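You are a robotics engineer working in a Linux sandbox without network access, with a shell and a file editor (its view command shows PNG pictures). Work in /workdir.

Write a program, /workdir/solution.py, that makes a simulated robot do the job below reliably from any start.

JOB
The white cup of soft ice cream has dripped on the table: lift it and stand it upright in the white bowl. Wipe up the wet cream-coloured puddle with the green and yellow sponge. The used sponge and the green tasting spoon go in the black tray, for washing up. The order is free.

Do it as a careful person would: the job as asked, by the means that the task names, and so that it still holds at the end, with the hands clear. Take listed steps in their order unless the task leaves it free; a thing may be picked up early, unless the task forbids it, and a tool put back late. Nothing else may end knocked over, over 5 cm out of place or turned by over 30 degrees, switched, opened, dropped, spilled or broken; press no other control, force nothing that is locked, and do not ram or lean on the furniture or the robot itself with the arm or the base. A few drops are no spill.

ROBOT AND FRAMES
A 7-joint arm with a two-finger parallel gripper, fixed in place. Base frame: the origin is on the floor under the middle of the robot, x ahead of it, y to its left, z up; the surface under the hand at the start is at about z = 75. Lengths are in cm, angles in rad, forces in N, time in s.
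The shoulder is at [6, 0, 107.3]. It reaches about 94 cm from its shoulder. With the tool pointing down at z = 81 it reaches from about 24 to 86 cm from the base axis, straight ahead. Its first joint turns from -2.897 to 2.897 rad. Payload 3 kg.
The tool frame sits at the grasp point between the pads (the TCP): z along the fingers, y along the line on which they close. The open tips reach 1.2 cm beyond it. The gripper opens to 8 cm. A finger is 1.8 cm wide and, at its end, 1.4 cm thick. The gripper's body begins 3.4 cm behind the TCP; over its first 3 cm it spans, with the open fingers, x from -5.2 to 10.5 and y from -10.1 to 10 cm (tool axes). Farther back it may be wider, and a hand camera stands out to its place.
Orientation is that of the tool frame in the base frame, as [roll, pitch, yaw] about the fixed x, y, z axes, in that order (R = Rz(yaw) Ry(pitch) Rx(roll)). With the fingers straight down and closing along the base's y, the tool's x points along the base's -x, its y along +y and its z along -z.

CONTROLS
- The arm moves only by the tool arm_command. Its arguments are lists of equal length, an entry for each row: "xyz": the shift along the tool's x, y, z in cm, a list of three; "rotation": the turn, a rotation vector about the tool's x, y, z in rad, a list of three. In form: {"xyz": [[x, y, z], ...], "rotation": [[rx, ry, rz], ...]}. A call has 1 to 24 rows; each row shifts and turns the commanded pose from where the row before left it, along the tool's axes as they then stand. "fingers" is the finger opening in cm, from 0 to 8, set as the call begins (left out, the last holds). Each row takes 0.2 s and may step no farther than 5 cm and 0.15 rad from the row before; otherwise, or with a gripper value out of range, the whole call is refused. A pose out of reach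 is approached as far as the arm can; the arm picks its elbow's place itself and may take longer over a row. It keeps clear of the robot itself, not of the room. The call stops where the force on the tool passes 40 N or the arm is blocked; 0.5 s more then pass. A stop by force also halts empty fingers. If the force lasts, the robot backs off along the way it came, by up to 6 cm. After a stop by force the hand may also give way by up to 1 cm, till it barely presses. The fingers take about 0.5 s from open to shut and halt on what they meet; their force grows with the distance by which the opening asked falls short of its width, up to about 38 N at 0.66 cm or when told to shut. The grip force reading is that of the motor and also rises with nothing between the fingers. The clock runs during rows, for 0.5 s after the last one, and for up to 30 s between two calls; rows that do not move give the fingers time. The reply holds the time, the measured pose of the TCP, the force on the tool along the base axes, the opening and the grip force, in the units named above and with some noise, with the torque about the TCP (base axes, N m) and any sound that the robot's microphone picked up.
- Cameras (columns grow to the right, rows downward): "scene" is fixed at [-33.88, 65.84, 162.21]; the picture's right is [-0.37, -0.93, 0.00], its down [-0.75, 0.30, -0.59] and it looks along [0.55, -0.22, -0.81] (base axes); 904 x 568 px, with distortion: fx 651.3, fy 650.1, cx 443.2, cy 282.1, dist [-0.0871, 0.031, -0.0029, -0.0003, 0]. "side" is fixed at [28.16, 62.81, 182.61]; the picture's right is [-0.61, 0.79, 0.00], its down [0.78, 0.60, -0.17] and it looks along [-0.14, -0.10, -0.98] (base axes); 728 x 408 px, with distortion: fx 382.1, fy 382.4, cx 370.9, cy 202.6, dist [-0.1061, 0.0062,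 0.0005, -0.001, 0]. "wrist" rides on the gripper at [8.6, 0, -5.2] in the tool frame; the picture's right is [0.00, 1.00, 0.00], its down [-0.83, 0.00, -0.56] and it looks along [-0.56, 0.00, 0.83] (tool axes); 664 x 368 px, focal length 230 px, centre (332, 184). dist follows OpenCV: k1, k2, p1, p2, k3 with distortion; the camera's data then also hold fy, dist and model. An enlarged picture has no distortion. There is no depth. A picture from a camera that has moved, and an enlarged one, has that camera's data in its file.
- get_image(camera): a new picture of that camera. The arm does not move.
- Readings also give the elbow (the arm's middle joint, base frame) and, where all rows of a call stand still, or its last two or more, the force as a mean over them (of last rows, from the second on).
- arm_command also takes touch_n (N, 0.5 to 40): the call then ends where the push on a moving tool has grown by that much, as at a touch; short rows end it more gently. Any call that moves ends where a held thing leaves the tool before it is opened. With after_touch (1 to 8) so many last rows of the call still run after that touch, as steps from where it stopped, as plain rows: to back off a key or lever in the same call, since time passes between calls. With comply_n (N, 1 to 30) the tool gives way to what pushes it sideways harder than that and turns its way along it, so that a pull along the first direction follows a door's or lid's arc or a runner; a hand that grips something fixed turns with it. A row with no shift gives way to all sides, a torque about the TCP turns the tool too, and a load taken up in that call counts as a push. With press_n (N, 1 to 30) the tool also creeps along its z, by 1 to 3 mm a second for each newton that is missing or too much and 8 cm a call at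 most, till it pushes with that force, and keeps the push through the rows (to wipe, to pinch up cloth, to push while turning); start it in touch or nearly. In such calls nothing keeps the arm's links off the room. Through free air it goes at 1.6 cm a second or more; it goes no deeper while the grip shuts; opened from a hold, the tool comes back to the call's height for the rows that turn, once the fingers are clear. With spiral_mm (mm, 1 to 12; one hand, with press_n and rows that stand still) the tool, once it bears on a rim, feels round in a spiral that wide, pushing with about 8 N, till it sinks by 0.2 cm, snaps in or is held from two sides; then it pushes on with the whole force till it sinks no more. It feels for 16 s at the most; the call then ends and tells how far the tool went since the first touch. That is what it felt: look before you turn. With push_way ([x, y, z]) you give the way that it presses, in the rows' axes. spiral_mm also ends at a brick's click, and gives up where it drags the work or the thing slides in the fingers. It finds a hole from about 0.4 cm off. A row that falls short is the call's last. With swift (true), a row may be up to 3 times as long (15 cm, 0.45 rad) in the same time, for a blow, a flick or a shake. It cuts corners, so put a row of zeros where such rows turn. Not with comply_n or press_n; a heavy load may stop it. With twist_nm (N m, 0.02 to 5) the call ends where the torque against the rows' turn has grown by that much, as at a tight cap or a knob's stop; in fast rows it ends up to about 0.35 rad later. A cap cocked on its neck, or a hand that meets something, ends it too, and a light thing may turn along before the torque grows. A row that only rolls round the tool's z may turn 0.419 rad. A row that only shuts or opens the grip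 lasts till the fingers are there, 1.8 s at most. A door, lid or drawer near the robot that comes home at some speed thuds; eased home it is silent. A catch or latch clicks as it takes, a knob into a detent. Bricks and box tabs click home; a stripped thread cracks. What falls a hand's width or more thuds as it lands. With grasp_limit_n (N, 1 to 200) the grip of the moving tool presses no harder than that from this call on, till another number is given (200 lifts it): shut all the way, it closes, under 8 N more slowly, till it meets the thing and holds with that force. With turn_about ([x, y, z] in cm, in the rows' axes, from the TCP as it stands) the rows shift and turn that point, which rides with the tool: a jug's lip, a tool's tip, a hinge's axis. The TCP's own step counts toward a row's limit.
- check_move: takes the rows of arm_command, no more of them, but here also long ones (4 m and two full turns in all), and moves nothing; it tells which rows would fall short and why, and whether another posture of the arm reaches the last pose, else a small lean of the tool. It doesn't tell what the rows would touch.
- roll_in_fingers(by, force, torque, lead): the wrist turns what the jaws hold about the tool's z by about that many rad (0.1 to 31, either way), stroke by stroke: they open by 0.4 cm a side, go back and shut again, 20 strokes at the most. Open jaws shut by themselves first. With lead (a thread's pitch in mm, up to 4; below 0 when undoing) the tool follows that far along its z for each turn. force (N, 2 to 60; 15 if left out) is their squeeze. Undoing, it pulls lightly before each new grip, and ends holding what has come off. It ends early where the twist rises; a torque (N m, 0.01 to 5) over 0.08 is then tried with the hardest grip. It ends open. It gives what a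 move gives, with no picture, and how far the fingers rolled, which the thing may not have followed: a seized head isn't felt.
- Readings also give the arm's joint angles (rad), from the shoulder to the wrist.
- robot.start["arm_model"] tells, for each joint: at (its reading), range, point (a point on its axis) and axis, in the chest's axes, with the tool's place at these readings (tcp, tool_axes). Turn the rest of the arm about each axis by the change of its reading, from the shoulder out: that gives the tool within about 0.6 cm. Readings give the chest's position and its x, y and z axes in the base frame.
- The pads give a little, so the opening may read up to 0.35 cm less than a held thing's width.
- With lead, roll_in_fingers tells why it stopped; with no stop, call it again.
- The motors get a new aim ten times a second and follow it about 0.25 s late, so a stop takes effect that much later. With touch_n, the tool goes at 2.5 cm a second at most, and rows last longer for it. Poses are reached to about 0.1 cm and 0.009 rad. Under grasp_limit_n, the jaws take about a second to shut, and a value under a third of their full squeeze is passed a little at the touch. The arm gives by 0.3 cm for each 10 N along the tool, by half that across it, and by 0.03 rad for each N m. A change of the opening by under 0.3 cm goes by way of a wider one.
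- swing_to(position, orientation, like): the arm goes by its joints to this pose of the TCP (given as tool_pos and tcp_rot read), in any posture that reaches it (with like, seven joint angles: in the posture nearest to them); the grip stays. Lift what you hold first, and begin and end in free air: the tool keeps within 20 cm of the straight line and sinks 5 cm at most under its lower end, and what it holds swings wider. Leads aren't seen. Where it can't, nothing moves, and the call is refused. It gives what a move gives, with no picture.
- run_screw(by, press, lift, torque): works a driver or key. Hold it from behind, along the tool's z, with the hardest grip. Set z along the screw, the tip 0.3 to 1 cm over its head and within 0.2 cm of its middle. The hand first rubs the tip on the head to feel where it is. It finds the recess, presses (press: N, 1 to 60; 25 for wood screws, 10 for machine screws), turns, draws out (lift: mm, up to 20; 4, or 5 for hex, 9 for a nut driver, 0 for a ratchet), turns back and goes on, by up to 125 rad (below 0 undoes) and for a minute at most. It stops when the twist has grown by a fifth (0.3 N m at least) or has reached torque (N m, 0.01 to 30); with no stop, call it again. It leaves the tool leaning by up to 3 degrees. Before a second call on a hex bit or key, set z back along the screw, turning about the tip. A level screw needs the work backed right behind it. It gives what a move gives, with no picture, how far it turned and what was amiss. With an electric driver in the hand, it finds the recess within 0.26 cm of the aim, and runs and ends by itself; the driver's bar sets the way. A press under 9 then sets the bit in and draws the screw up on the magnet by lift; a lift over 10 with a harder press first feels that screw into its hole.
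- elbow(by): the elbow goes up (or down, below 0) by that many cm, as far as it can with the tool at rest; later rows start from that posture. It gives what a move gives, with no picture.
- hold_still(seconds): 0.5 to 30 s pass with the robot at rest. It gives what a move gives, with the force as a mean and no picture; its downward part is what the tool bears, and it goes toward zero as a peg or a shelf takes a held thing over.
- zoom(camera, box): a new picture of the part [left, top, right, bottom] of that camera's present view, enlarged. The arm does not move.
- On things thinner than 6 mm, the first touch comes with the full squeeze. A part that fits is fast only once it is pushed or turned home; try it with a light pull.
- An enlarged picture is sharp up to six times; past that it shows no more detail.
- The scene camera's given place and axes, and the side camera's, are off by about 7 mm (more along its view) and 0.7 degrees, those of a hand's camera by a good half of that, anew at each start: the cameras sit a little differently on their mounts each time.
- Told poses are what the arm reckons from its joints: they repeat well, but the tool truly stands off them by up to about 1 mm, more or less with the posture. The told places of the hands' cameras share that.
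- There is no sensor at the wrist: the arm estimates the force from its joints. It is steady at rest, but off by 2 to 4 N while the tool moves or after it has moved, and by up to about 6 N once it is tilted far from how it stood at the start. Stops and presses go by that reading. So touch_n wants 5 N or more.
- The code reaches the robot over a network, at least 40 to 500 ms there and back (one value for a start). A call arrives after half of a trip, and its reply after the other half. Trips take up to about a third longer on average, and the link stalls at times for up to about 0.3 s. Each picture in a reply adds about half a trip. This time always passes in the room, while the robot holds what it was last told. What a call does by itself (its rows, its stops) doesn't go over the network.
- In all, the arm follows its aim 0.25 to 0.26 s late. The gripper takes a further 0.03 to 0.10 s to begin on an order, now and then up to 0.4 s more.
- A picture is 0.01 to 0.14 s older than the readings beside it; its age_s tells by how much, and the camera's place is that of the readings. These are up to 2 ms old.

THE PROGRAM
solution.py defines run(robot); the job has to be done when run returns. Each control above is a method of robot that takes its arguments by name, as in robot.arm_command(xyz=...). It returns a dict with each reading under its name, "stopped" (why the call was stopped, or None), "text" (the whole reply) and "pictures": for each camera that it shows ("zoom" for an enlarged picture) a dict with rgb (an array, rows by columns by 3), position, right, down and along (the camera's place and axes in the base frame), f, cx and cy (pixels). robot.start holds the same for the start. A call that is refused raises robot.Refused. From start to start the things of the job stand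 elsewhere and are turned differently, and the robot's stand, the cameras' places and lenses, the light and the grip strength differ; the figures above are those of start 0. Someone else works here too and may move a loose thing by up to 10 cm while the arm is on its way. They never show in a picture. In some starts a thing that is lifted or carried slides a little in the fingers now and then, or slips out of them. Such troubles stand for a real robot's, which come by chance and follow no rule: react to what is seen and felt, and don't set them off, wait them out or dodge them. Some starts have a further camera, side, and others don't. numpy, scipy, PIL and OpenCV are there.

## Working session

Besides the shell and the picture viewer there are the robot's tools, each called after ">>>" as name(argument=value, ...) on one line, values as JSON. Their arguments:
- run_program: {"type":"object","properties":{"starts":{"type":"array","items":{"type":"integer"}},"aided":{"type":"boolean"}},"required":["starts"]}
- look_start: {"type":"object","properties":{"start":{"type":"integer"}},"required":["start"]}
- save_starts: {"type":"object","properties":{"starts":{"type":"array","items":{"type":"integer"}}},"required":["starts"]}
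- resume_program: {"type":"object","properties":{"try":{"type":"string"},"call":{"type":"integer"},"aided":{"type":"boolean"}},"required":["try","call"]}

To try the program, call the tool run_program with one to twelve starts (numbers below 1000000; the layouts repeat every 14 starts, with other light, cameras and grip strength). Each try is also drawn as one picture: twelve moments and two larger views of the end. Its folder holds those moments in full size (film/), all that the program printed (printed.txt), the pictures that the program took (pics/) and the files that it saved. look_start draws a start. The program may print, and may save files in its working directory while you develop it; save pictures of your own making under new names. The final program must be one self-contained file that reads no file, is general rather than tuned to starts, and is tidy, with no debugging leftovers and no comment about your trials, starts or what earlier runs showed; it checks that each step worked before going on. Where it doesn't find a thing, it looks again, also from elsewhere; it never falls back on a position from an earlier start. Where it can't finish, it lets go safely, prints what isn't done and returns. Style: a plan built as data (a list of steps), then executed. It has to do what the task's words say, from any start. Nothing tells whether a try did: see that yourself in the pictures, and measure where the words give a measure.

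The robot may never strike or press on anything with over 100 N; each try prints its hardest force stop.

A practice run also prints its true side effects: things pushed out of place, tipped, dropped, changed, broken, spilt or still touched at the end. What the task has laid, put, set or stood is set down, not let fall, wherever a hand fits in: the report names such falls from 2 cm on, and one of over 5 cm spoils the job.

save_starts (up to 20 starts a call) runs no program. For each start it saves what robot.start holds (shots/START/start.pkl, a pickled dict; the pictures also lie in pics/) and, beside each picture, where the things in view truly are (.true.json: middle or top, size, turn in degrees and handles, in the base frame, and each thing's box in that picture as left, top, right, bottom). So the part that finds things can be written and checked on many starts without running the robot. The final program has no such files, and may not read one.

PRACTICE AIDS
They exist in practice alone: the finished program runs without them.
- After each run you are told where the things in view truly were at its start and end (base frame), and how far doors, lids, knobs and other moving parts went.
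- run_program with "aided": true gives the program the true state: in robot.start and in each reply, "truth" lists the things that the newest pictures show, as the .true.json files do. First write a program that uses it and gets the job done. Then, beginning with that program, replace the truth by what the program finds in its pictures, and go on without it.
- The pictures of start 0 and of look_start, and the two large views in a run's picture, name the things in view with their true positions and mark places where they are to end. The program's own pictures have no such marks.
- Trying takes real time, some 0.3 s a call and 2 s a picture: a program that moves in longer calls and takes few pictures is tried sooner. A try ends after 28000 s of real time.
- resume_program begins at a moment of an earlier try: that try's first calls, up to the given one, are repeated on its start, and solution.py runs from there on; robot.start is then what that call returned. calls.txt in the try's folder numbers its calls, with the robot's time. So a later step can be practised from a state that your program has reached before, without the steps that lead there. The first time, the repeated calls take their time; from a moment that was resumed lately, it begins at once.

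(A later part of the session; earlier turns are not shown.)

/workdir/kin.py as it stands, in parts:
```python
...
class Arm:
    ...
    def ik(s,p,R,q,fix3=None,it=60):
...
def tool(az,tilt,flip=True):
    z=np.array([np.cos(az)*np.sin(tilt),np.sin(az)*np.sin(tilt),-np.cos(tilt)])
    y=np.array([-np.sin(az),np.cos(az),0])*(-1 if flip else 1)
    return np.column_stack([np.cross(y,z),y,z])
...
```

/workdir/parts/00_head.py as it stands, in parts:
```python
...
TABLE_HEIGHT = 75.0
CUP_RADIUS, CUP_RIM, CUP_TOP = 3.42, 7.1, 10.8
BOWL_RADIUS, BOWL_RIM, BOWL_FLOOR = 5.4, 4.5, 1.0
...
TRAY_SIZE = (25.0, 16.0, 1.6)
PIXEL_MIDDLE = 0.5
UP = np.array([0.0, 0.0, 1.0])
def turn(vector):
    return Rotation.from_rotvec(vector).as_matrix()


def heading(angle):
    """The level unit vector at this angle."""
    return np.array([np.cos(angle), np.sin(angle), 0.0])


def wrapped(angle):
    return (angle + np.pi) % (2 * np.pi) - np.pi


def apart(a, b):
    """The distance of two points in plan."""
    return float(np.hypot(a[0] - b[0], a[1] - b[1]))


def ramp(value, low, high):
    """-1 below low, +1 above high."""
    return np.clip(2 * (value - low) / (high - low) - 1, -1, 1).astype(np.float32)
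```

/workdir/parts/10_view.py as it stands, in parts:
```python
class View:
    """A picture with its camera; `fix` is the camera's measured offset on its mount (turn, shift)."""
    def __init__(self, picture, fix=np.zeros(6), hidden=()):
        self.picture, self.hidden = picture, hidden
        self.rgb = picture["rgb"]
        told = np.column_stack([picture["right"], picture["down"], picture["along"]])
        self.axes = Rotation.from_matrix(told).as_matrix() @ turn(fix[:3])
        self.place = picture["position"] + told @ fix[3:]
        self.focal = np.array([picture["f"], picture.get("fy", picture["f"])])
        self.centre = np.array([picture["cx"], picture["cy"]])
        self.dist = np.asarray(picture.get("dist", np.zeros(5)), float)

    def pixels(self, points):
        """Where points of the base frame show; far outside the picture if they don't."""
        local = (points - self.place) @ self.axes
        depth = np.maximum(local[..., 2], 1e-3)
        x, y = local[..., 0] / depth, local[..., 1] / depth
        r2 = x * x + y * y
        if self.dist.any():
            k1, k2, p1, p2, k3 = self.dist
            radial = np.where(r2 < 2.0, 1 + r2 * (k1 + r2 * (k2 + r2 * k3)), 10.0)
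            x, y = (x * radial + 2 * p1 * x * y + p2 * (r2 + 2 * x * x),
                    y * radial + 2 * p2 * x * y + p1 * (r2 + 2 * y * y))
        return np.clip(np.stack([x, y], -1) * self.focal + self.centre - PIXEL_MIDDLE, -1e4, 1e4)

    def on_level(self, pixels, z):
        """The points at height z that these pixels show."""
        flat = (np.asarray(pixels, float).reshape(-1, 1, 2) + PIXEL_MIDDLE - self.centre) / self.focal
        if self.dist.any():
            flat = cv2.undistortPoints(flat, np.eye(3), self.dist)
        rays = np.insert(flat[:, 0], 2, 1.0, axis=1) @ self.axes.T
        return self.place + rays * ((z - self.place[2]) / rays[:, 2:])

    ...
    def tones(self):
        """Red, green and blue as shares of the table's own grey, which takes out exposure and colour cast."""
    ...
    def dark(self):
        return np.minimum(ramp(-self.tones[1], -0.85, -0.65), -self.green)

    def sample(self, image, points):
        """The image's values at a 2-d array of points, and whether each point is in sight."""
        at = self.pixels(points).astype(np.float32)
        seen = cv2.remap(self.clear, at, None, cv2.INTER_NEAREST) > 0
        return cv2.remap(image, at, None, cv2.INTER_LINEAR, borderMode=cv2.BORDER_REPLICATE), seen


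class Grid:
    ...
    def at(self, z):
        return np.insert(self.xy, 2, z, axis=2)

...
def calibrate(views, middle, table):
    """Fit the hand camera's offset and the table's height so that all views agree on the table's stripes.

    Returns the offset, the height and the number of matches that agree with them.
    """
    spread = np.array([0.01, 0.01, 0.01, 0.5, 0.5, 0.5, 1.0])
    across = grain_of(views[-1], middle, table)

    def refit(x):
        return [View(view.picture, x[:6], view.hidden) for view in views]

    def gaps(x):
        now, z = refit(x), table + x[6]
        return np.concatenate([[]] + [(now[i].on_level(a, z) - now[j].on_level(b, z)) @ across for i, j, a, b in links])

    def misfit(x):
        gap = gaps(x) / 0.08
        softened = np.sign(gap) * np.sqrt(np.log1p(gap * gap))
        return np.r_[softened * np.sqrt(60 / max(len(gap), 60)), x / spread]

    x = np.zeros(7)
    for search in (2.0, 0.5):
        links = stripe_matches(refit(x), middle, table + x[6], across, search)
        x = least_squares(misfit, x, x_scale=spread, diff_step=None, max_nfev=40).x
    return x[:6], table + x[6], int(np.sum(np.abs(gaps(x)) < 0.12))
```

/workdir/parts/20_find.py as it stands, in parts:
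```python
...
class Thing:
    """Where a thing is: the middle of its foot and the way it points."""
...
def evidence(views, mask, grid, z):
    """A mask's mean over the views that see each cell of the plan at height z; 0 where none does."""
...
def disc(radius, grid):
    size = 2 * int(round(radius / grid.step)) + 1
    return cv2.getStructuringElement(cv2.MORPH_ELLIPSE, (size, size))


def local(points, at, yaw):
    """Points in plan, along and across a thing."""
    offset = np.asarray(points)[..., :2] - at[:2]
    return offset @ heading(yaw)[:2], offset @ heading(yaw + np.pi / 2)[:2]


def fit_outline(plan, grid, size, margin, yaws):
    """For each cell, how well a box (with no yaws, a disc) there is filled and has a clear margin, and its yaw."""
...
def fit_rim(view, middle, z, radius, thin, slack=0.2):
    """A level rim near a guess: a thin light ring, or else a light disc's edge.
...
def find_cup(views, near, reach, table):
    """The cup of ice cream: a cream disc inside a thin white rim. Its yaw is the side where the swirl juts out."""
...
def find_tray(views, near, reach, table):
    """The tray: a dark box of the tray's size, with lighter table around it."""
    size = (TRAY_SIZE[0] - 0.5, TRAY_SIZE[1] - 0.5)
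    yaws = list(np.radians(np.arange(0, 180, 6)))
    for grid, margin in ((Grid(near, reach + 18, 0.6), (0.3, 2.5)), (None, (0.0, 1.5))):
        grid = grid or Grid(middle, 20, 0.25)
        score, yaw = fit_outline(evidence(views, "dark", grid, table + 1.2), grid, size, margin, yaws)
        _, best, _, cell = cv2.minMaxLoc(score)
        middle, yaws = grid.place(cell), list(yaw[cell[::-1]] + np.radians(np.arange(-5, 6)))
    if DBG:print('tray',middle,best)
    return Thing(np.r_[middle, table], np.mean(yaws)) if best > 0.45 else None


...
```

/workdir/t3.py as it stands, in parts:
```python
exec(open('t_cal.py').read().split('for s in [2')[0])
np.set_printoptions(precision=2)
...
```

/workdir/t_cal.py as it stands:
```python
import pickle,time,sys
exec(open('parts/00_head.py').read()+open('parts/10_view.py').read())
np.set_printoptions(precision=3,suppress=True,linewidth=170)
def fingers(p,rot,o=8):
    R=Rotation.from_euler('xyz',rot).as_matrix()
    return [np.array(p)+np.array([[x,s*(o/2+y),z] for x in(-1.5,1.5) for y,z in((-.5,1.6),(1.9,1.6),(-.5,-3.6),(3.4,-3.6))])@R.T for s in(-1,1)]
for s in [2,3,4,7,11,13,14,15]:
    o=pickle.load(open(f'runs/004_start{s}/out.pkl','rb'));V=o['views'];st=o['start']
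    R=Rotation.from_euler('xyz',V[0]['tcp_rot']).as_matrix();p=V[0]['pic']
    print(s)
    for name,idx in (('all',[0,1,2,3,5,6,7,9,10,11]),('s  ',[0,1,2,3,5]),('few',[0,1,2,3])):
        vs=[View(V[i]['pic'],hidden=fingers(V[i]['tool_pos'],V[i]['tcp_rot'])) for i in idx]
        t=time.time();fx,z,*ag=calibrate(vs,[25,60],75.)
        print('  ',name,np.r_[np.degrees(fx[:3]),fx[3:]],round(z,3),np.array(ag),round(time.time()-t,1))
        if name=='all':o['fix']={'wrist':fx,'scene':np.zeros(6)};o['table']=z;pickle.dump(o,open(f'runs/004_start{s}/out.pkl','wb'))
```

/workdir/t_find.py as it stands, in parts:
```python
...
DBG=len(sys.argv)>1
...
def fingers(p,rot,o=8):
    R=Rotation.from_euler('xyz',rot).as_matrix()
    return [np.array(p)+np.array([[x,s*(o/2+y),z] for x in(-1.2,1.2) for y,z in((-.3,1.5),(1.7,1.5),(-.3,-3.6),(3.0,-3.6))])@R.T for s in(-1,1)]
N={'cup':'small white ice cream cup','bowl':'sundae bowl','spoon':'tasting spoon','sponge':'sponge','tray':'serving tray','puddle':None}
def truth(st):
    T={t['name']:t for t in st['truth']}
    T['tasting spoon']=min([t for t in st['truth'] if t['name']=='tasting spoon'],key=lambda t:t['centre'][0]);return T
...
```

View /workdir/v/a.png

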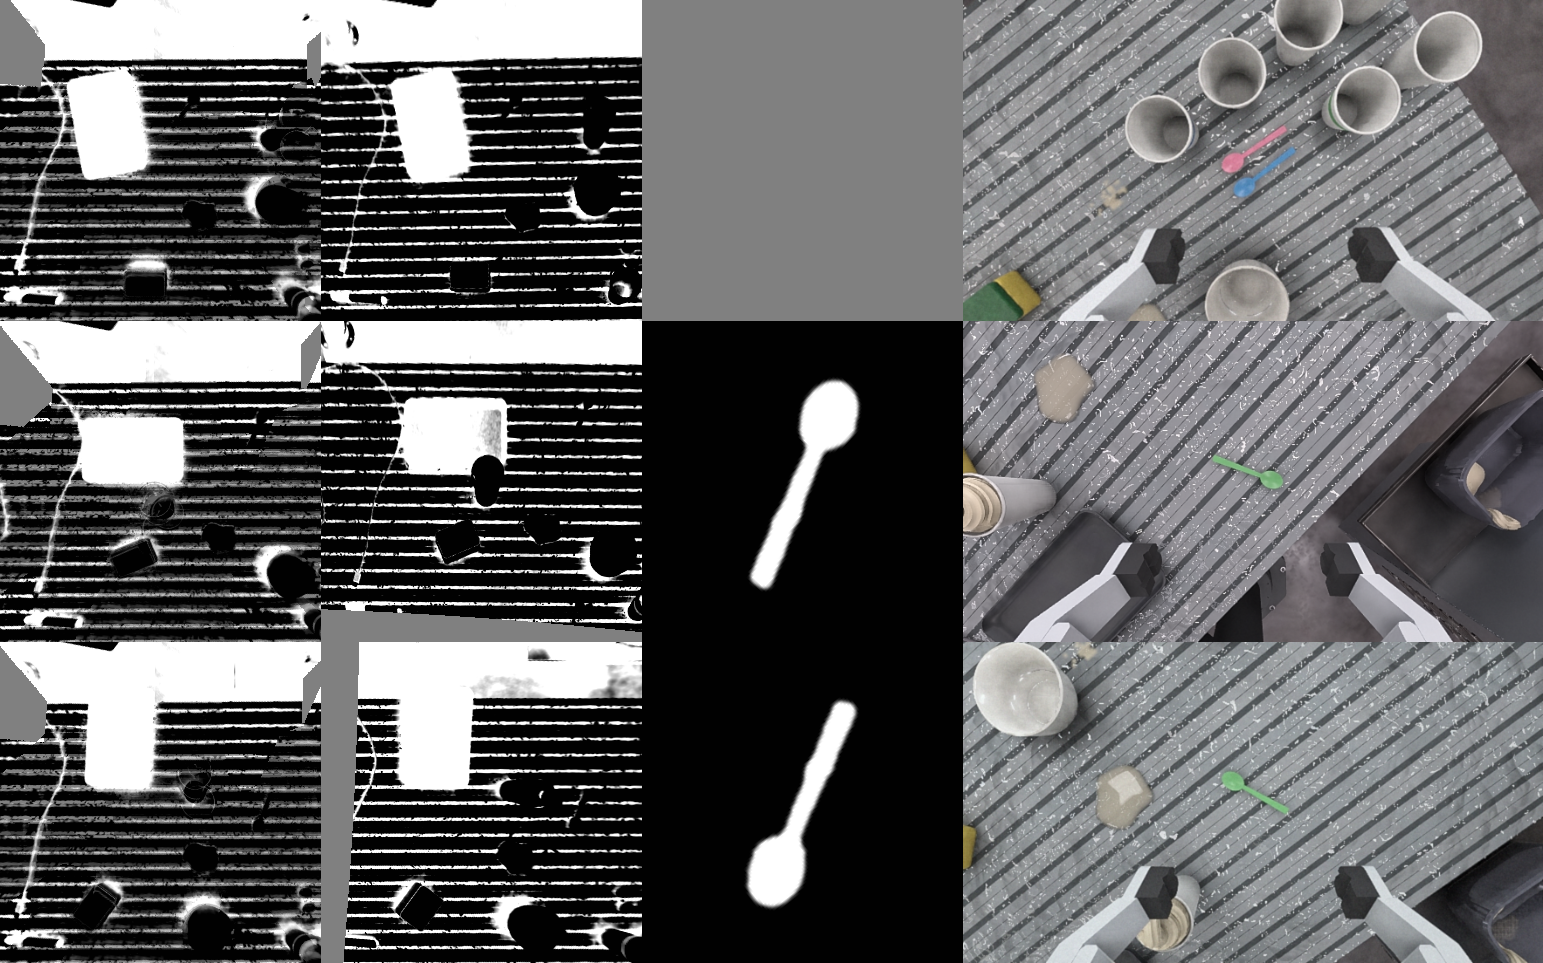

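```bash
cd /workdir; python3 - <<'E'
s=open('parts/20_find.py').read()
s=s.replace('''        score, yaw = fit_outline(evidence(views, "dark", grid, table + 1.2), grid, size, margin, yaws)
''','''        dark = cv2.morphologyEx(evidence(views, "dark", grid, table + 1.2), cv2.MORPH_OPEN, disc(1.5, grid))
        score, yaw = fit_outline(dark, grid, size, margin, yaws)
''')
open('parts/20_find.py','w').write(s)
s=open('parts/10_view.py').read()
s=s.replace("ramp(-self.tones[1], -0.85, -0.65)","ramp(-self.tones[1], -0.8, -0.6)")
s=s.replace('''        x = least_squares(misfit, x, x_scale=spread, diff_step=None, max_nfev=40).x
''','''        x = least_squares(misfit, x, x_scale=spread, max_nfev=40).x
        if abs(x[6]) < 0.4:
            spread[6] = 0.03    # the pictures bear the told height out, and can't better it
''')
open('parts/10_view.py','w').write(s)
t=open('t_cal.py').read().replace("if name=='all'","if name=='s  '").replace("('all',[0,1,2,3,5,6,7,9,10,11]),","").replace(",('few',[0,1,2,3])",",")
open('t_cal.py','w').write(t)
E
python3 t_cal.py | grep -v "^[0-9]"; python3 t_find.py | grep close | cut -c1-150; python3 t_find.py 2 3 4 7 11 13 14 15| grep -E "^tray" | awk '{printf "%.2f ", $NF}'; echo
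cat > t4.py <<'E'
from kin import *
np.set_printoptions(precision=1,suppress=True,linewidth=200)
A=Arm(pickle.load(open('shots/2/start.pkl','rb')))
for tilt in (40,50):
  for r in (45,52,60,72):
    out=[]
    for d in (30,15,0,-30,-45,-60,-75,-90,-110):
        best=None
        for q5 in (0,-1.2,1.2,-2.2,2.2):
            q,ok=A.ik(np.array([6,r,81.3]),tool(np.pi/2+np.radians(d),np.radians(tilt)),[1.57,.5,0,2.3,q5,.3,-3.14-q5*.8],0)
            if ok:best=q;break
        out.append(f'{d}:'+(str(best[4:]) if best is not None else '-'))
    print(tilt,r,*out)
E
python3 t4.py
```

```text
   s   [-0.22  -0.237 -0.641 -0.589 -0.035 -0.413] 74.993 [475] 1.2
   s   [-0.086  0.153  0.372 -0.693 -0.027  0.492] 75.0 [500] 1.1
   s   [ 0.218  0.23  -0.131 -0.326  0.123 -1.252] 74.988 [493] 1.0
   s   [ 0.181  0.004  0.048 -0.18  -0.372 -0.274] 74.998 [543] 1.1
   s   [-0.341  0.041  0.336  0.21  -0.188 -1.236] 74.994 [569] 1.0
   s   [0.258 0.262 0.079 0.515 0.185 0.202] 74.995 [473] 1.0
   s   [ 0.15  -0.236  0.267 -0.128 -0.018  0.114] 75.001 [555] 1.0
   s   [ 0.041  0.099  0.482 -0.539  0.109 -0.602] 74.993 [522] 1.0
2 close  cup -0.07 +0.00 y-169 r3.60 | bowl -0.16 +0.16 r5.59 | spoon -0.12 +0.07 y0 | sponge -0.28 +0.09 y-0 | tray +0.00 +0.00 y1 | puddle [34.7 63.
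3 close  cup -0.09 -0.18 y-171 r3.59 | bowl -0.07 -0.16 r5.53 | spoon NONE | sponge -0.07 -0.20 y0 | tray +0.00 -0.35 y0 | puddle [29.8 63.7] r4.4
4 close  cup -0.03 +0.08 y-169 r3.55 | bowl +0.01 +0.14 r5.51 | spoon NONE | sponge -0.01 +0.08 y1 | tray +0.00 +0.00 y1 | puddle [29.8 64. ] r4.4
7 close  cup -0.00 -0.04 y-164 r3.55 | bowl +0.03 +0.03 r5.52 | spoon NONE | sponge +0.00 +0.02 y1 | tray -0.00 -0.25 y1 | puddle [29.9 63.9] r4.4
11 close  cup -0.05 -0.02 y-169 r3.57 | bowl -0.09 +0.08 r5.55 | spoon -0.05 +0.04 y-0 | sponge -0.09 -0.01 y1 | tray -0.00 +0.00 y0 | puddle [24.8 64
13 close  cup -0.09 +0.12 y-168 r3.61 | bowl -0.12 +0.20 r5.55 | spoon -0.11 +0.13 y-0 | sponge -0.10 +0.14 y0 | tray +0.00 +0.25 y0 | puddle [17.6 54
14 close  cup +0.17 +0.04 y-167 r3.59 | bowl +0.15 +0.07 r5.57 | spoon +0.10 +0.07 y-0 | sponge +0.12 +0.03 y1 | tray +0.25 +0.85 y1 | puddle [30.1 63
15 close  cup -0.10 +0.08 y-168 r3.60 | bowl -0.12 +0.07 r5.53 | spoon NONE | sponge -0.12 +0.04 y0 | tray +0.00 +0.00 y-2 | puddle [29.8 64. ] r4.4
0.59 0.73 0.63 0.55 0.73 0.62 0.62 0.76 0.54 0.65 0.76 0.54 0.57 0.73 0.51 0.53 0.62 0.57 0.46 0.60 0.50 0.67 0.76 0.60 
40 45 30:- 15:- 0:- -30:[-2.2  0.4 -0.4] -45:[-1.9  0.5 -0.5] -60:[-1.5  0.6 -0.6] -75:[-1.3  0.7 -0.6] -90:[-1.   0.9 -0.5] -110:[-0.7  1.  -0.5]
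40 52 30:- 15:- 0:- -30:[-2.1  0.4 -0.6] -45:[-1.8  0.5 -0.7] -60:[-1.4  0.6 -0.7] -75:[-1.2  0.8 -0.7] -90:[-0.9  0.9 -0.6] -110:[-0.7  1.1 -0.6]
40 60 30:[-1.2 -0.5 -2.6] 15:- 0:[-0.  -0.5 -3.1] -30:[-1.9  0.3 -0.8] -45:[-1.6  0.5 -0.9] -60:[-1.3  0.6 -0.9] -75:[-1.1  0.8 -0.8] -90:[-0.9  1.  -0.8] -110:[-0.7  1.2 -0.7]
40 72 30:[-2.2 -0.6 -1.5] 15:[-1.9 -0.3 -1.5] 0:[-0.  -0.3 -3.1] -30:[-1.5  0.3 -1.3] -45:[-1.3  0.5 -1.2] -60:[-1.1  0.7 -1.1] -75:[-0.9  0.9 -1.1] -90:[-0.8  1.1 -1. ] -110:[-0.6  1.5 -0.9]
50 45 30:- 15:- 0:- -30:[-2.3  0.7 -0.3] -45:[-2.   0.7 -0.4] -60:[-1.6  0.8 -0.4] -75:[-1.3  0.9 -0.4] -90:[-1.   1.  -0.4] -110:[-0.8  1.2 -0.4]
50 52 30:- 15:- 0:- -30:[-2.3  0.6 -0.4] -45:[-1.9  0.7 -0.5] -60:[-1.6  0.8 -0.5] -75:[-1.3  0.9 -0.6] -90:[-1.   1.1 -0.6] -110:[-0.7  1.3 -0.5]
50 60 30:- 15:- 0:- -30:[-2.2  0.5 -0.5] -45:[-1.8  0.6 -0.6] -60:[-1.5  0.8 -0.7] -75:[-1.2  1.  -0.7] -90:[-1.   1.1 -0.7] -110:[-0.7  1.4 -0.6]
50 72 30:[-1.5 -0.6 -2.3] 15:- 0:[-0.  -0.5 -3.1] -30:[-1.9  0.4 -0.9] -45:[-1.6  0.6 -0.9] -60:[-1.3  0.8 -1. ] -75:[-1.1  1.  -0.9] -90:[-0.9  1.3 -0.9] -110:[-0.7  1.7 -0.9]
```

```bash
cd /workdir
cat > t5.py <<'E'
from t_find import *
from kin import Arm
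ax=np.arange(-4.5,4.51,.15);az=np.arange(6.0,12,.15)
P=np.stack(np.meshgrid(ax,ax,az,indexing='ij'),-1).reshape(len(ax)**2,len(az),3)
no=np.zeros(P.shape[:2]);cnt=0;rims=[]
for s in [3,4,7,11,13,14,15]:
    o=pickle.load(open(f'runs/004_start{s}/out.pkl','rb'));V=o['views'];T=truth(o['start']);t=T[N['cup']]
    mk=lambda v:View(v['pic'],o['fix']['wrist'],fingers(v['tool_pos'],v['tcp_rot']))
    c=find_cup([mk(V[7])],t['centre'],5,75.)
    R=turn([0,0,np.radians(t['yaw']-168)])
    for i in (0,1,2,3,5,6,7,8,9,10,11):
        v=mk(V[i]);val,seen=v.sample(v.cream,P@R.T+c.at)
        if seen.mean()>.97:
            no+=(val<0)&seen;cnt+=1
            ray=c.at+[0,0,7]-v.place
            if np.hypot(*ray[:2])>12 and np.linalg.norm(ray)<40 and i!=8:
                m,r,sh=fit_rim(v,c.at,82.1,3.57,True);u=ray[:2]/np.hypot(*ray[:2])
                if sh>.55:rims.append((7.1+(m-c.at[:2])@u*-ray[2]/np.hypot(*ray[:2]),r,sh))
print(cnt,np.array(rims).T,np.median(rims,0))
hull=(no<=2).reshape(len(ax),len(ax),len(az));pts=P[no<=2];pts=pts[pts[:,2]>7.6]
for th in (0,35,45,50,55):
    t=np.radians(th);print(th,np.array([np.max((pts[:,:2]@heading(np.radians(a))[:2])*np.sin(t)+(pts[:,2]-7.1)*np.cos(t)) for a in range(-180,180,20)]))
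H=np.where(hull,az,0).max(2)
im=[cv2.applyColorMap(np.clip((H.T[::-1]-7)/4*255,0,255).astype(np.uint8),cv2.COLORMAP_JET)]+[np.dstack([hull.any(k).T[::-1].astype(np.uint8)*255]*3) for k in(1,0)]
cv2.imwrite('v/a.png',np.hstack([cv2.resize(np.pad(i,((0,len(ax)-i.shape[0]),(0,1),(0,0))),None,fx=6,fy=6,interpolation=0) for i in im]))
o=pickle.load(open(f'runs/004_start2/out.pkl','rb'));V=[v for v in o['views'] if v['cam']=='wrist'];A=Arm(o['start'])
for a,b in zip(V,V[1:]):
    q=np.array(a['q']);Ra,Rb=(Rotation.from_euler('xyz',x['tcp_rot']).as_matrix() for x in(a,b));rv=Rotation.from_matrix(Ra.T@Rb).as_rotvec()
    for f in np.linspace(0,1,30):q,ok=A.ik(np.array(a['tool_pos'])*(1-f)+np.array(b['tool_pos'])*f,Ra@turn(rv*f),q)
    print(q,np.array(b['q']))
E
python3 t5.py
```

```text
36 [[7.6  7.31 7.21 7.4  7.26 7.37 7.37 7.29 7.37 7.54 7.48 7.38 7.32]
 [3.66 3.59 3.56 3.6  3.58 3.58 3.62 3.59 3.59 3.58 3.59 3.57 3.57]
 [0.59 0.87 0.8  0.74 0.96 0.8  0.96 0.8  0.79 0.92 0.91 0.94 0.89]] [7.37 3.59 0.87]
0 [4.15 4.15 4.15 4.15 4.15 4.15 4.15 4.15 4.15 4.15 4.15 4.15 4.15 4.15 4.15 4.15 4.15 4.15]
35 [3.29 3.27 3.32 3.43 3.63 3.77 3.88 4.05 4.22 4.25 4.13 3.9  3.63 3.4  3.27 3.23 3.28 3.3 ]
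45 [2.93 2.97 2.91 3.05 3.27 3.44 3.68 3.95 4.17 4.21 4.12 3.78 3.31 2.98 2.81 2.87 2.93 2.97]
50 [2.94 2.92 2.9  2.92 3.09 3.27 3.57 3.88 4.15 4.23 4.11 3.73 3.17 2.85 2.76 2.8  2.85 2.95]
55 [2.93 2.89 2.97 2.99 2.95 3.16 3.43 3.8  4.11 4.22 4.07 3.66 3.07 2.86 2.85 2.89 2.88 2.98]
[ 0.73 -0.08  0.46  2.35  0.05  0.86 -0.57] [ 0.73 -0.08  0.47  2.35  0.05  0.86 -0.57]
[ 0.82  0.11  0.56  2.   -0.07  1.05 -1.82] [ 0.81  0.12  0.57  2.   -0.07  1.05 -1.82]
[ 0.72 -0.    0.51  2.17 -0.02  0.38 -3.11] [ 0.71 -0.    0.52  2.17 -0.02  0.37 -3.11]
[ 0.98  0.31  0.18  2.24 -0.57  0.01 -2.67] [ 1.01  0.3   0.16  2.25 -0.52  0.   -2.71]
[ 0.93  0.95  0.28  1.15 -0.35  0.55 -2.98] [ 0.91  0.96  0.31  1.15 -0.39  0.56 -2.96]
[ 0.77 -0.15  0.42  2.75  0.5  -0.   -3.51] [ 0.88 -0.15  0.28  2.77  0.33 -0.01 -3.38]
[ 0.63 -0.18  0.19  2.84  0.3  -0.03 -3.37] [ 0.65 -0.18  0.16  2.84  0.26 -0.04 -3.34]
[ 0.63  0.72  0.8   1.8  -1.07  0.44 -2.45] [ 0.68  0.69  0.73  1.8  -1.    0.41 -2.48]
[-0.74  0.29  2.05  2.61 -0.9   0.22 -2.47] [-0.68  0.32  2.    2.6  -0.96  0.24 -2.43]
```

View /workdir/v/a.png

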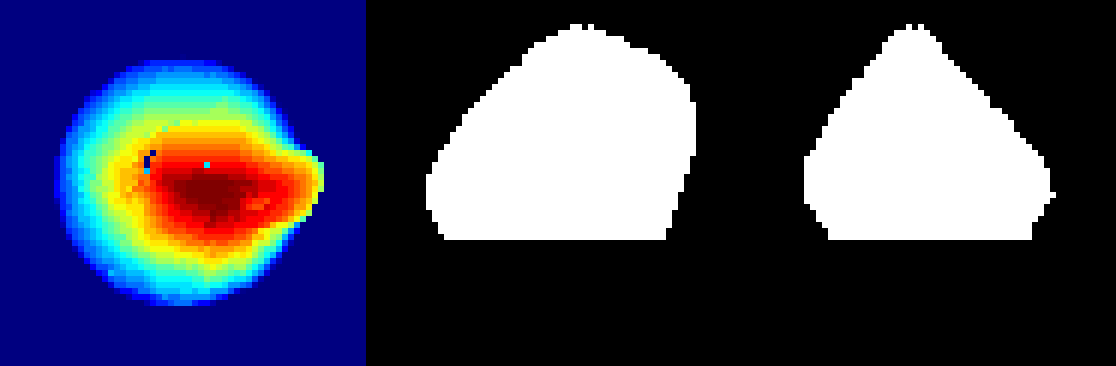

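```bash
cd /workdir
sed -i 's/^CUP_RADIUS, CUP_RIM, CUP_TOP = .*/CUP_RADIUS, CUP_RIM, CUP_TOP = 3.55, 7.35, 10.8/; s/^BOWL_RADIUS, BOWL_RIM, BOWL_FLOOR = .*/BOWL_RADIUS, BOWL_RIM, BOWL_FLOOR = 5.5, 4.5, 1.0/' parts/00_head.py
python3 - <<'E'
s=open('parts/00_head.py').read()
s=s.replace('''PIXEL_MIDDLE''','''# The hand, along its own z from the TCP.
TIP, PALM, WIDEST = 1.2, -3.4, 8.0

PIXEL_MIDDLE''',1)
open('parts/00_head.py','w').write(s)
E
cat > parts/30_arm.py <<'E'
class Setback(Exception):
    """A step didn't go as meant."""


@dataclass
class Pose:
    at: np.ndarray
    axes: np.ndarray

    def moved(self, shift):
        return Pose(self.at + shift, self.axes)

    def raised(self, height):
        return self.moved(height * UP)

    def at_height(self, z):
        return self.raised(z - self.at[2])

    def to_base(self, points):
        return self.at + points @ self.axes.T

    def to_tool(self, points):
        return (points - self.at) @ self.axes

    def way_to(self, goal, step, turn_step):
        """Evenly spaced poses on the straight way to the goal."""
        twist = Rotation.from_matrix(goal.axes @ self.axes.T).as_rotvec()
        count = max(1, int(np.ceil(max(np.linalg.norm(goal.at - self.at) / step, np.linalg.norm(twist) / turn_step))))
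        return [Pose(self.at + (goal.at - self.at) * k / count, turn(twist * k / count) @ self.axes)
                for k in range(1, count + 1)]


def hand_axes(side, tilt=0.0, towards=None):
    """The hand with its camera on this side and its fingers tilted from straight down, by default to that side."""
    down = np.column_stack([heading(side), np.cross(-UP, heading(side)), -UP])
    return turn(np.cross(heading(side if towards is None else towards), UP) * tilt) @ down


def block(*spans):
    """Points that fill a box given by its spans along x, y and z."""
    return np.array(list(product(*(np.linspace(a, b, int(abs(b - a) / 1.7) + 2) for a, b in spans))))


def fingers(opening):
    """The corners of each finger in the tool's frame."""
    outline = ((0, TIP), (1.4, TIP), (0, PALM), (2.7, PALM))
    return [np.array([[x, side * (opening / 2 + y), z] for x in (-1, 1) for y, z in outline]) for side in (-1, 1)]


HAND_BODY = np.vstack([block((-5.2, 5.2), (-10.2, 10.2), (PALM - 5, PALM)), block((5.2, 11), (-3, 3), (PALM - 4, PALM))])


@dataclass
class Obstacle:
    """An upright box with rounded corners: half its straight sides, the corners' radius and its top's z."""
    at: np.ndarray
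    yaw: float
    half: tuple
    radius: float
    top: float

    def distance(self, points):
        along, across = np.abs(local(points, self.at, self.yaw))
        beside = np.hypot(np.maximum(along - self.half[0], 0), np.maximum(across - self.half[1], 0)) - self.radius
        above = points[:, 2] - self.top
        return np.hypot(np.maximum(beside, 0), np.maximum(above, 0)) + np.minimum(np.maximum(beside, above), 0)


class Arm:
    """The arm's kinematics, to choose postures and to foresee how it follows a path."""

    def __init__(self, start):
        model, chest = start["arm_model"], np.array(start["chest position"])
        self.zero, self.limits = np.array(model["at"]), np.array(model["range"]) + [0.06, -0.06]
        self.limits[3, 0] = 0.55    # short of the stretched elbow
        self.points, self.axes = np.array(model["point"]) + chest, np.array(model["axis"])
        self.axes /= np.linalg.norm(self.axes, axis=1, keepdims=True)
        self.tool = Pose(np.array(model["tcp"]) + chest, Rotation.from_matrix(np.transpose(model["tool_axes"])).as_matrix())
        self.shoulder = self.points[0]

    def bearing(self, at):
        return np.arctan2(at[1] - self.shoulder[1], at[0] - self.shoulder[0])

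    def forward(self, joints):
        """The tool's pose, and each joint's point and axis."""
        axes, shift, points, directions = np.eye(3), np.zeros(3), [], []
        for point, axis, own in zip(self.points, self.axes, turn(self.axes * (joints - self.zero)[:, None])):
            points.append(axes @ point + shift)
            directions.append(axes @ axis)
            shift, axes = shift + axes @ (point - own @ point), axes @ own
        return Pose(axes @ self.tool.at + shift, axes @ self.tool.axes), np.array(points), np.array(directions)

    def solve(self, goal, joints, elbow_up=False, rounds=8):
        """The joints nearest to the given ones that bring the tool to the goal, or None."""
        for _ in range(rounds):
            pose, points, directions = self.forward(joints)
            error = np.r_[(goal.at - pose.at) / 30, Rotation.from_matrix(goal.axes @ pose.axes.T).as_rotvec()]
            if np.abs(error).max() < 1e-3:
                return joints
            jacobian = np.vstack([np.cross(directions, pose.at - points).T / 30, directions.T])
            jacobian[:, 2] *= not elbow_up
            change = jacobian.T @ np.linalg.solve(jacobian @ jacobian.T + 1e-4 * np.eye(6), error)
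            joints = np.clip(joints + change * min(1, 0.4 / np.abs(change).max()), *self.limits.T)
        return None

    def posture(self, goal):
        """Joints with the elbow up that bring the tool to the goal, or None."""
        bearing = self.bearing(goal.at)
        side = np.arctan2(goal.axes[0, 1], -goal.axes[1, 1])
        sideways = goal.axes[:, 2] @ heading(bearing + np.pi / 2)
        for roll in (1.5 * sideways, 3.0 * sideways):
            last = wrapped(bearing + np.pi - side - roll / 2 - self.limits[6].mean()) + self.limits[6].mean()
            joints = self.solve(goal, np.array([bearing, 0.5, 0.0, 1.9, roll, 0.6, last]), elbow_up=True, rounds=25)
            if joints is not None:
                return joints
        return None

    def follow(self, joints, path):
        """The joints along a path of poses, or None where the arm would run out of reach or twist itself."""
        pose, track = self.forward(joints)[0], []
        for goal in path:
            for pose in pose.way_to(goal, 3.0, 0.15):
                before, joints = joints, self.solve(pose, joints)
                if joints is None or np.abs(joints - before).max() > 0.5 or abs(joints[2]) > 1.1:
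                    return None
                track.append(joints)
        return track

    def clearance(self, track, obstacles, table, opening=WIDEST, load=()):
        """The least distance of hand, load, wrist and forearm from the obstacles, and of the wrist from the table."""
        hand, balls = [], []
        shape = np.vstack([HAND_BODY, *fingers(opening), *load])
        for joints in track:
            pose, points, _ = self.forward(joints)
            hand.append(pose.to_base(shape))
            balls += [pose.to_base(np.array([0, 0, -14.0])), points[6], *np.linspace(points[4], points[3], 4)]
        hand, balls = np.vstack(hand), np.array(balls)
        return min([balls[:, 2].min() - 6.5 - table]
                   + [min(o.distance(hand).min(), o.distance(balls).min() - 6.5) for o in obstacles])


class Hand:
    """The robot's controls, in terms of poses."""

    def __init__(self, robot):
        self.robot, self.state, self.camera_fix = robot, robot.start, np.zeros(6)

    @property
    def pose(self):
        return Pose(np.array(self.state["tool_pos"]), Rotation.from_euler("xyz", self.state["tcp_rot"]).as_matrix())

    @property
    def joints(self):
        return np.array(self.state["joint angles"])

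    @property
    def opening(self):
        return self.state["opening"]

    def rows(self, poses, **options):
        """Go through closely spaced poses; returns why the arm stopped early, or None."""
        steps = list(zip([self.pose] + poses, poses))
        for first in range(0, len(steps), 24):
            part = steps[first:first + 24]
            self.state = self.robot.arm_command(
                xyz=[a.to_tool(b.at).tolist() for a, b in part],
                rotation=[Rotation.from_matrix(a.axes.T @ b.axes).as_rotvec().tolist() for a, b in part], **options)
            if DBG:dbg_move(self,options)
            if self.state["stopped"]:
                return self.state["stopped"]
        return None

    def path(self, goals, step, turn_step=0.14):
        poses = [self.pose]
        for goal in goals:
            poses += poses[-1].way_to(goal, step, turn_step)
        return poses[1:]

    def move(self, *goals, step=3.5, turn_step=0.14, exact=False, **options):
        """Go straight from goal to goal through free air."""
        stopped = self.rows(self.path(goals, step, turn_step), **options)
        miss = np.linalg.norm(self.pose.at - goals[-1].at)
        if stopped or miss > 2.0:
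            raise Setback(stopped or "the arm fell short of its goal")
        if exact and miss > 0.1:
            self.move(goals[-1])

    def touch(self, goal, step, force=5.0):
        """Creep towards the goal; returns whether something was met."""
        return self.rows(self.path([goal], step), touch_n=force) is not None

    def swing(self, goal, joints):
        self.state = self.robot.swing_to(position=goal.at.tolist(), like=joints.tolist(),
                                         orientation=Rotation.from_matrix(goal.axes).as_euler("xyz").tolist())
        if DBG:dbg_move(self,'swing')
        if self.state["stopped"]:
            raise Setback(self.state["stopped"])

    def grip(self, opening, force=200):
        self.rows([self.pose] * 5, fingers=opening, grasp_limit_n=force)

    def look(self, camera="wrist", hidden=()):
        picture = self.robot.get_image(camera=camera)["pictures"][camera]
        if camera != "wrist":
            return View(picture, hidden=hidden)
        own = [self.pose.to_base(corners * [1.2, 1, 1] + [0, 0, 0.2]) for corners in fingers(self.opening)]
        return View(picture, self.camera_fix, [*own, *hidden])


E
cat > dev.py <<'E'


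import pickle
np.set_printoptions(precision=2,suppress=True,linewidth=190)
DBG=False
LOG=open('log.txt','w')
def log(*a):print(*a,file=LOG,flush=True)
def dbg_move(h,o):
    s=h.state;tr=''
    for t in s.get('truth',[]):
        if t['name'] in WATCH and (t['name']!='tasting spoon' or t['centre'][0]<56):
            k=(t['centre'],t.get('tilt'),t.get('yaw'))
            if WATCH[t['name']]!=k:WATCH[t['name']]=k;tr+=f" {t['name'].split()[-1]}{t['centre']}t{t.get('tilt')}y{t.get('yaw')}"+(str([c[2] for c in t['corners']]) if 'corners' in t else '')
    extra=[l for l in s['text'].split('\n') if l.split(':')[0] not in('time_s','tool_pos','tcp_rot','contact_force','ft_torque','opening','finger_force','joint angles','elbow',"joints allow a turn about the tool's z of",'chest position','chest axes')]
    log(f"{s['time_s']:5.1f}",s['tool_pos'],'q',np.round(s['joint angles'],1).tolist(),'F',s['contact_force'],'o',s['opening'],s['finger_force'],o or '',tr,*[e[:170] for e in extra])
WATCH=dict.fromkeys(['small white ice cream cup','sundae bowl','tasting spoon','serving tray','sponge'])
E
cat > build.sh <<'E'
#!/bin/bash
# build.sh [extra files]: dev build; FINAL=1 strips the dev hooks
cd /workdir
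if [ -n "$FINAL" ]; then cat parts/*.py | grep -v "if DBG:" > solution.py
else cat parts/*.py | sed 's/if DBG:print(/if DBG:log(/; s/if DBG:dbg_/if True:dbg_/; s/if DBG:log(/if True:log(/' > solution.py; cat dev.py "$@" >> solution.py; fi
python3 -m py_compile solution.py
E
chmod +x build.sh
cat > t6.py <<'E'
exec(''.join(open('parts/'+f).read() for f in ('00_head.py','10_view.py','20_find.py','30_arm.py')))
import pickle,time
np.set_printoptions(precision=2,suppress=True,linewidth=190)
A=Arm(pickle.load(open('shots/2/start.pkl','rb')))
t=time.time()
for r in (28,50,78):print(r,[None if (q:=A.posture(Pose(np.array([6,r,78.]),hand_axes(a)))) is None else round(q[6],1).item() for a in np.radians(range(0,360,20))])
for tilt in (45,50):
  for r in (46,60,75,86,89):print(tilt,r,[None if (q:=A.posture(Pose(np.array([6,r,82.]),hand_axes(np.radians(90+d),np.radians(tilt))))) is None else round(q[4],1).item() for d in range(20,-180,-10)])
print(time.time()-t)
E
python3 t6.py
```

```text
28 [None, None, None, None, None, None, None, None, None, None, None, None, None, None, None, None, None, None]
50 [-1.6, -1.9, -2.3, -2.6, -3.0, -3.3, None, None, 1.9, 1.6, 1.2, 0.9, 0.5, 0.2, -0.2, -0.5, -0.9, -1.2]
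78 [-1.6, -1.9, -2.3, -2.6, -3.0, -3.3, None, None, 1.9, 1.6, 1.2, 0.9, 0.5, 0.2, -0.2, -0.5, -0.9, -1.2]
45 46 [None, None, None, None, -2.5, -2.3, -2.0, -1.8, -1.6, -1.4, -1.2, -1.0, -0.9, -0.7, -0.6, -0.5, -0.4, -0.3, -0.2, -0.1]
45 60 [None, None, None, -2.7, -2.3, -2.0, -1.8, -1.6, -1.4, -1.2, -1.1, -0.9, -0.8, -0.7, -0.6, -0.5, -0.4, -0.3, -0.2, -0.1]
45 75 [None, None, -0.0, -1.9, -1.7, -1.6, -1.4, -1.3, -1.1, -1.0, -0.9, -0.8, -0.7, None, None, None, None, None, None, None]
45 86 [None, None, 0.0, -0.8, -1.0, -1.1, -1.0, -1.0, None, None, None, None, None, None, None, None, None, None, None, None]
45 89 [None, None, 0.0, -0.5, -0.8, -0.8, None, None, None, None, None, None, None, None, None, None, None, None, None, None]
50 46 [None, None, None, None, -2.6, -2.3, -2.1, -1.8, -1.6, -1.4, -1.2, -1.0, -0.9, -0.8, -0.6, -0.5, -0.4, -0.3, -0.2, -0.1]
50 60 [None, None, None, -2.8, -2.4, -2.2, -1.9, -1.7, -1.5, -1.3, -1.1, -1.0, -0.8, -0.7, -0.6, -0.5, -0.4, -0.3, -0.2, -0.1]
50 75 [None, None, -0.0, -2.3, -2.0, -1.8, -1.6, -1.4, -1.3, -1.1, -1.0, -0.9, -0.8, None, None, None, None, None, None, None]
50 86 [None, None, -0.0, -1.2, -1.3, -1.3, -1.2, -1.1, None, None, None, None, None, None, None, None, None, None, None, None]
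50 89 [None, None, 0.0, -0.8, -1.0, -1.1, None, None, None, None, None, None, None, None, None, None, None, None, None, None]
1.0009863376617432
```

```bash
cd /workdir
cat > parts/40_job.py <<'E'
FINDERS = {"cup": find_cup, "bowl": find_bowl, "spoon": find_spoon, "sponge": find_sponge,
           "tray": find_tray, "puddle": find_puddle}


class Job:
    """What is known of the table, and the ways to look and to move that all steps share."""

    def __init__(self, robot):
        self.hand, self.arm = Hand(robot), Arm(robot.start)
        self.table, self.things, self.others = TABLE_HEIGHT, {}, []
        self.middle = None

    def obstacles(self, *without):
        """All that stands on the table, but for the things named."""
        shapes = {"cup": ((0, 0), CUP_RADIUS + 0.2, CUP_TOP), "bowl": ((0, 0), BOWL_RADIUS, BOWL_RIM + 0.1),
                  "spoon": ((4.2, 0), 1.2, 0.8), "sponge": ((4.0, 2.5), 0.5, 3.5), "tray": ((11, 6.5), 1.5, TRAY_SIZE[2])}
        known = [(self.things[name], *shape) for name, shape in shapes.items() if name in self.things and name not in without]
        return self.others + [Obstacle(t.at, t.yaw, half, radius, t.at[2] + top) for t, half, radius, top in known]

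    def clearance(self, track, *without, **options):
        return self.arm.clearance(track, self.obstacles(*without), self.table, **options)

    def rise(self, height):
        """Bring the tool straight up to at least this height over the table."""
        pose = self.hand.pose
        if pose.at[2] < self.table + height - 0.5:
            self.hand.move(pose.at_height(self.table + height))

    def travel(self, goal, joints):
        """Take the empty hand to a pose in free air, over whatever stands in between."""
        if self.hand.pose.way_to(goal, 3, 0.2) == [goal]:
            return self.hand.move(goal)
        for height in (0, 18, 24, 32):
            ends = [pose.at_height(max(pose.at[2], self.table + height)) for pose in (self.hand.pose, goal)]
            up, down = self.arm.follow(self.hand.joints, ends[:1]), self.arm.follow(joints, ends[1:])
            if not (up and down):
                continue
            track = np.linspace(up[-1], down[-1], 12)
            lowest = min(self.arm.forward(q)[0].at[2] for q in track)
            if lowest > self.table + 7 and self.clearance(track) > 3:
                self.rise(height)
                self.hand.swing(ends[1], down[-1])
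                if ends[1].at[2] > goal.at[2]:
                    self.hand.move(goal)
                return
        raise Setback("no clear way for the arm")

    def look_down_on(self, at, height):
        """A picture from straight above a place, with the camera this high over the table."""
        bearing = self.arm.bearing(at)
        for back, (offset, tilt) in product((0, 6, 12), ((-0.8, 0.6), (-1.4, 0.6), (0.0, 0.6), (-1.4, 0.0))):
            axes = hand_axes(bearing + offset, tilt)
            goal = Pose(np.r_[at[:2], self.table + height] - back * heading(bearing) - axes @ CAMERA, axes)
            joints = self.arm.posture(goal)
            if joints is not None and self.clearance([joints]) > 2.5:
                self.travel(goal, joints)
                return self.hand.look()
        raise Setback("no place to look from")

    def find(self, name, views, near, reach):
        """Look for a thing in these views and note where it is."""
        if name == "puddle" and "cup" in self.things:
            cup = self.things["cup"].at + block((-3.4, 3.4), (-3.4, 3.4), (CUP_RIM - 1, CUP_TOP))
            views = [View(view.picture, view.fix, [*view.hidden, cup]) for view in views]
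        thing = FINDERS[name](views, near, reach, self.table)
        if DBG:print('FOUND',name,len(views),thing and (thing.at,round(np.degrees(thing.yaw)),round(thing.radius,2)))
        if thing:
            self.things[name] = thing
        return thing

    def search(self, name):
        """Find a thing afresh: from above its last place, then in the fixed cameras, then from all around."""
        places = [self.things.pop(name).at] if name in self.things else []
        if places and self.find(name, [self.look_down_on(places[0], 36)], places[0], 18):
            return self.things[name]
        for camera in sorted(set(self.hand.robot.start["pictures"]) - {"wrist"}):
            rough = self.find(name, [self.hand.look(camera)], self.middle, 45)
            if rough and self.find(name, [self.look_down_on(rough.at, 32)], rough.at, 18):
                return self.things[name]
            self.things.pop(name, None)
        bearing = self.arm.bearing(self.middle)
        for shift in [0] + [18 * heading(bearing + k * np.pi / 2) for k in range(4)]:
            if self.find(name, [self.look_down_on(self.middle + shift, 44)], self.middle + shift, 35):
                return self.things[name]
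        raise Setback(f"the {name} is nowhere to be seen")

    def check(self, name, view=None):
        """Where a thing is now: seen from where the hand is, or else searched for."""
        known = self.things.get(name)
        return (known and self.find(name, [view or self.hand.look()], known.at, 14)) or self.search(name)


def survey(job):
    """Look the table over from several sides, calibrate the hand camera on it and find the things."""
    hand, scene = job.hand, View(job.hand.robot.start["pictures"]["scene"])
    aim = scene.on_level(scene.centre, job.table)[0]
    rough = [thing.at for name in ("cup", "bowl", "sponge", "spoon", "tray") if (thing := job.find(name, [scene], aim, 55))]
    job.middle = np.mean(rough, 0) if len(rough) > 2 else aim
    bearing = job.arm.bearing(job.middle)
    out = np.clip(apart(job.middle, job.arm.shoulder), 50, 65)
    views = []
    for side, tilt, back, height in SURVEY:
        at = np.r_[(job.arm.shoulder + (out - back) * heading(bearing))[:2], job.table + height]
        goal = Pose(at, hand_axes(bearing + side, tilt))
        if not views:
            hand.move(Pose(at, hand.pose.axes), fingers=WIDEST)
        job.travel(goal, job.arm.posture(goal))
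        views.append(hand.look())
    hand.camera_fix, job.table, agreeing = calibrate(views, job.middle, job.table)
    if DBG:print('CAL',hand.camera_fix,job.table,agreeing)
    views = [View(view.picture, hand.camera_fix, view.hidden) for view in views]
    for name in FINDERS:
        any(job.find(name, some, job.middle, 45) for some in [views] + [[view] for view in views[::-1]])


def cup_grasps(job, cup):
    """Tilted grasps just under the cup's rim, the deepest first. The palm stays clear of the swirl."""
    bearing, grasps = job.arm.bearing(cup.at), []
    for offset, tilt in product(np.radians(np.arange(0, -171, -10)), np.radians([50, 44])):
        axes = hand_axes(bearing + offset, tilt)
        from_swirl = abs(wrapped(bearing + offset + np.pi - cup.yaw))
        room = np.interp(np.degrees(from_swirl), [0, 20, 60, 90], [4.2, 4.15, 3.4, 2.9]) + 0.35
        grasp = Pose(cup.at + (CUP_RIM - 0.2) * UP - axes @ [0.6, 0, room + PALM], axes)
        grasps.append((room + 0.1 * abs(offset + 0.9) - 0.3 * tilt, grasp))
    return [grasp for _, grasp in sorted(grasps, key=lambda pair: pair[0])]


def way_to_bowl(job, joints, foot):
    """Poses over the bowl and in it for a hand that holds the cup with its foot at this point of the tool's frame."""
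    pose, bowl = job.arm.forward(joints)[0], job.things["bowl"]
    now = np.arctan2(pose.axes[1, 2], pose.axes[0, 2])
    sides = job.arm.bearing(bowl.at) + np.radians([-40, -30, -55, -20, -70, -10, -90, 0])
    for side in sides:
        axes = turn(UP * (side - now)) @ pose.axes
        down = Pose(bowl.at + BOWL_FLOOR * UP - axes @ foot, axes)
        over = down.raised(CUP_LIFT - BOWL_FLOOR)
        track = job.arm.follow(joints, [pose.at_height(over.at[2]), over, down])
        if track and job.clearance(track, "cup") > 0.3:
            return over, down
    return None


def plan_cup(job):
    """The best grasp of the cup from which the arm can also reach the bowl, and the posture above it."""
    cup = job.things["cup"]
    for grasp in cup_grasps(job, cup):
        joints = job.arm.posture(grasp)
        track = joints is not None and job.arm.follow(joints, [grasp.raised(CUP_HOVER)])
        if track and job.clearance([joints], "cup") > 0.3 and way_to_bowl(job, joints, grasp.to_tool(cup.at)):
            return grasp, track[-1]
    raise Setback("no grasp of the cup reaches the bowl")


def stand_cup_in_bowl(job):
    hand = job.hand
    for name in ("bowl", "cup"):
        job.check(name, job.look_down_on(job.things[name].at, 28))
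    grasp, joints = plan_cup(job)
    job.travel(grasp.raised(CUP_HOVER), joints)
    foot = grasp.to_tool(job.things["cup"].at)
    for height in (4, 0):
        cup = job.check("cup")
        grasp = Pose(cup.at - grasp.axes @ foot, grasp.axes)
        hand.move(grasp.raised(height), step=2, exact=True)
    if DBG:dbg_pic(job)
    hand.grip(0, CUP_GRIP)
    if DBG:dbg_pic(job)
    foot = hand.pose.to_tool(cup.at)
    hand.move(hand.pose.raised(CUP_LIFT), step=1.5)
    if DBG:dbg_pic(job)
    over, down = way_to_bowl(job, hand.joints, foot)
    hand.move(over, step=2.5, turn_step=0.1, exact=True)
    if DBG:dbg_pic(job)
    hand.move(down.raised(0.6), step=1.5)
    hand.touch(down, 0.15, 6)
    if DBG:dbg_pic(job)
    hand.grip(WIDEST)
    hand.move(hand.pose.moved(-2 * down.axes[:, 2]), down.raised(CUP_HOVER), step=1.5)
    if DBG:dbg_pic(job)
    job.things["cup"] = Thing(job.things["bowl"].at + BOWL_FLOOR * UP)


E
python3 - <<'E'
s=open('parts/10_view.py').read()
s=s.replace("self.picture, self.hidden = picture, hidden","self.picture, self.fix, self.hidden = picture, fix, hidden")
open('parts/10_view.py','w').write(s)
s=open('parts/00_head.py').read()
s=s.replace('''TIP, PALM, WIDEST = 1.2, -3.4, 8.0
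''','''TIP, PALM, WIDEST = 1.2, -3.4, 8.0
CAMERA = np.array([8.6, 0.0, -5.2])

# How the job is done.
CUP_HOVER, CUP_LIFT, CUP_GRIP = 10.0, 6.2, 12.0
SURVEY = [  # the camera's side of the hand, the hand's tilt, its distance short of the things and its height
    (np.pi, 0.0, 12, 33), (-2.2, 0.0, 14, 25), (-1.2, 0.0, 8, 28), (-1.0, 0.85, 2, 20), (0.0, 0.55, 4, 37)]
''')
open('parts/00_head.py','w').write(s)
s=open('parts/40_job.py').read()
s=s.replace("if self.hand.pose.way_to(goal, 3, 0.2) == [goal]:","if len(self.hand.pose.way_to(goal, 3, 0.2)) == 1:")
open('parts/40_job.py','w').write(s)
E
cat >> dev.py <<'E'
def dbg_pic(job,w=90):
    h=job.hand;h.look();v=View(h.robot.start['pictures']['scene']);u=v.pixels(h.pose.at+[0,0,1])
    u=np.clip(u,[w,w*.63],[903-w,567-w*.63]);h.robot.zoom(camera='scene',box=[int(u[0]-w),int(u[1]-w*.63),int(u[0]+w),int(u[1]+w*.63)])
E
cat > e.py <<'E'
def run(robot):
    job=Job(robot);survey(job);stand_cup_in_bowl(job)
E
./build.sh e.py
```

```text
(no output)
```

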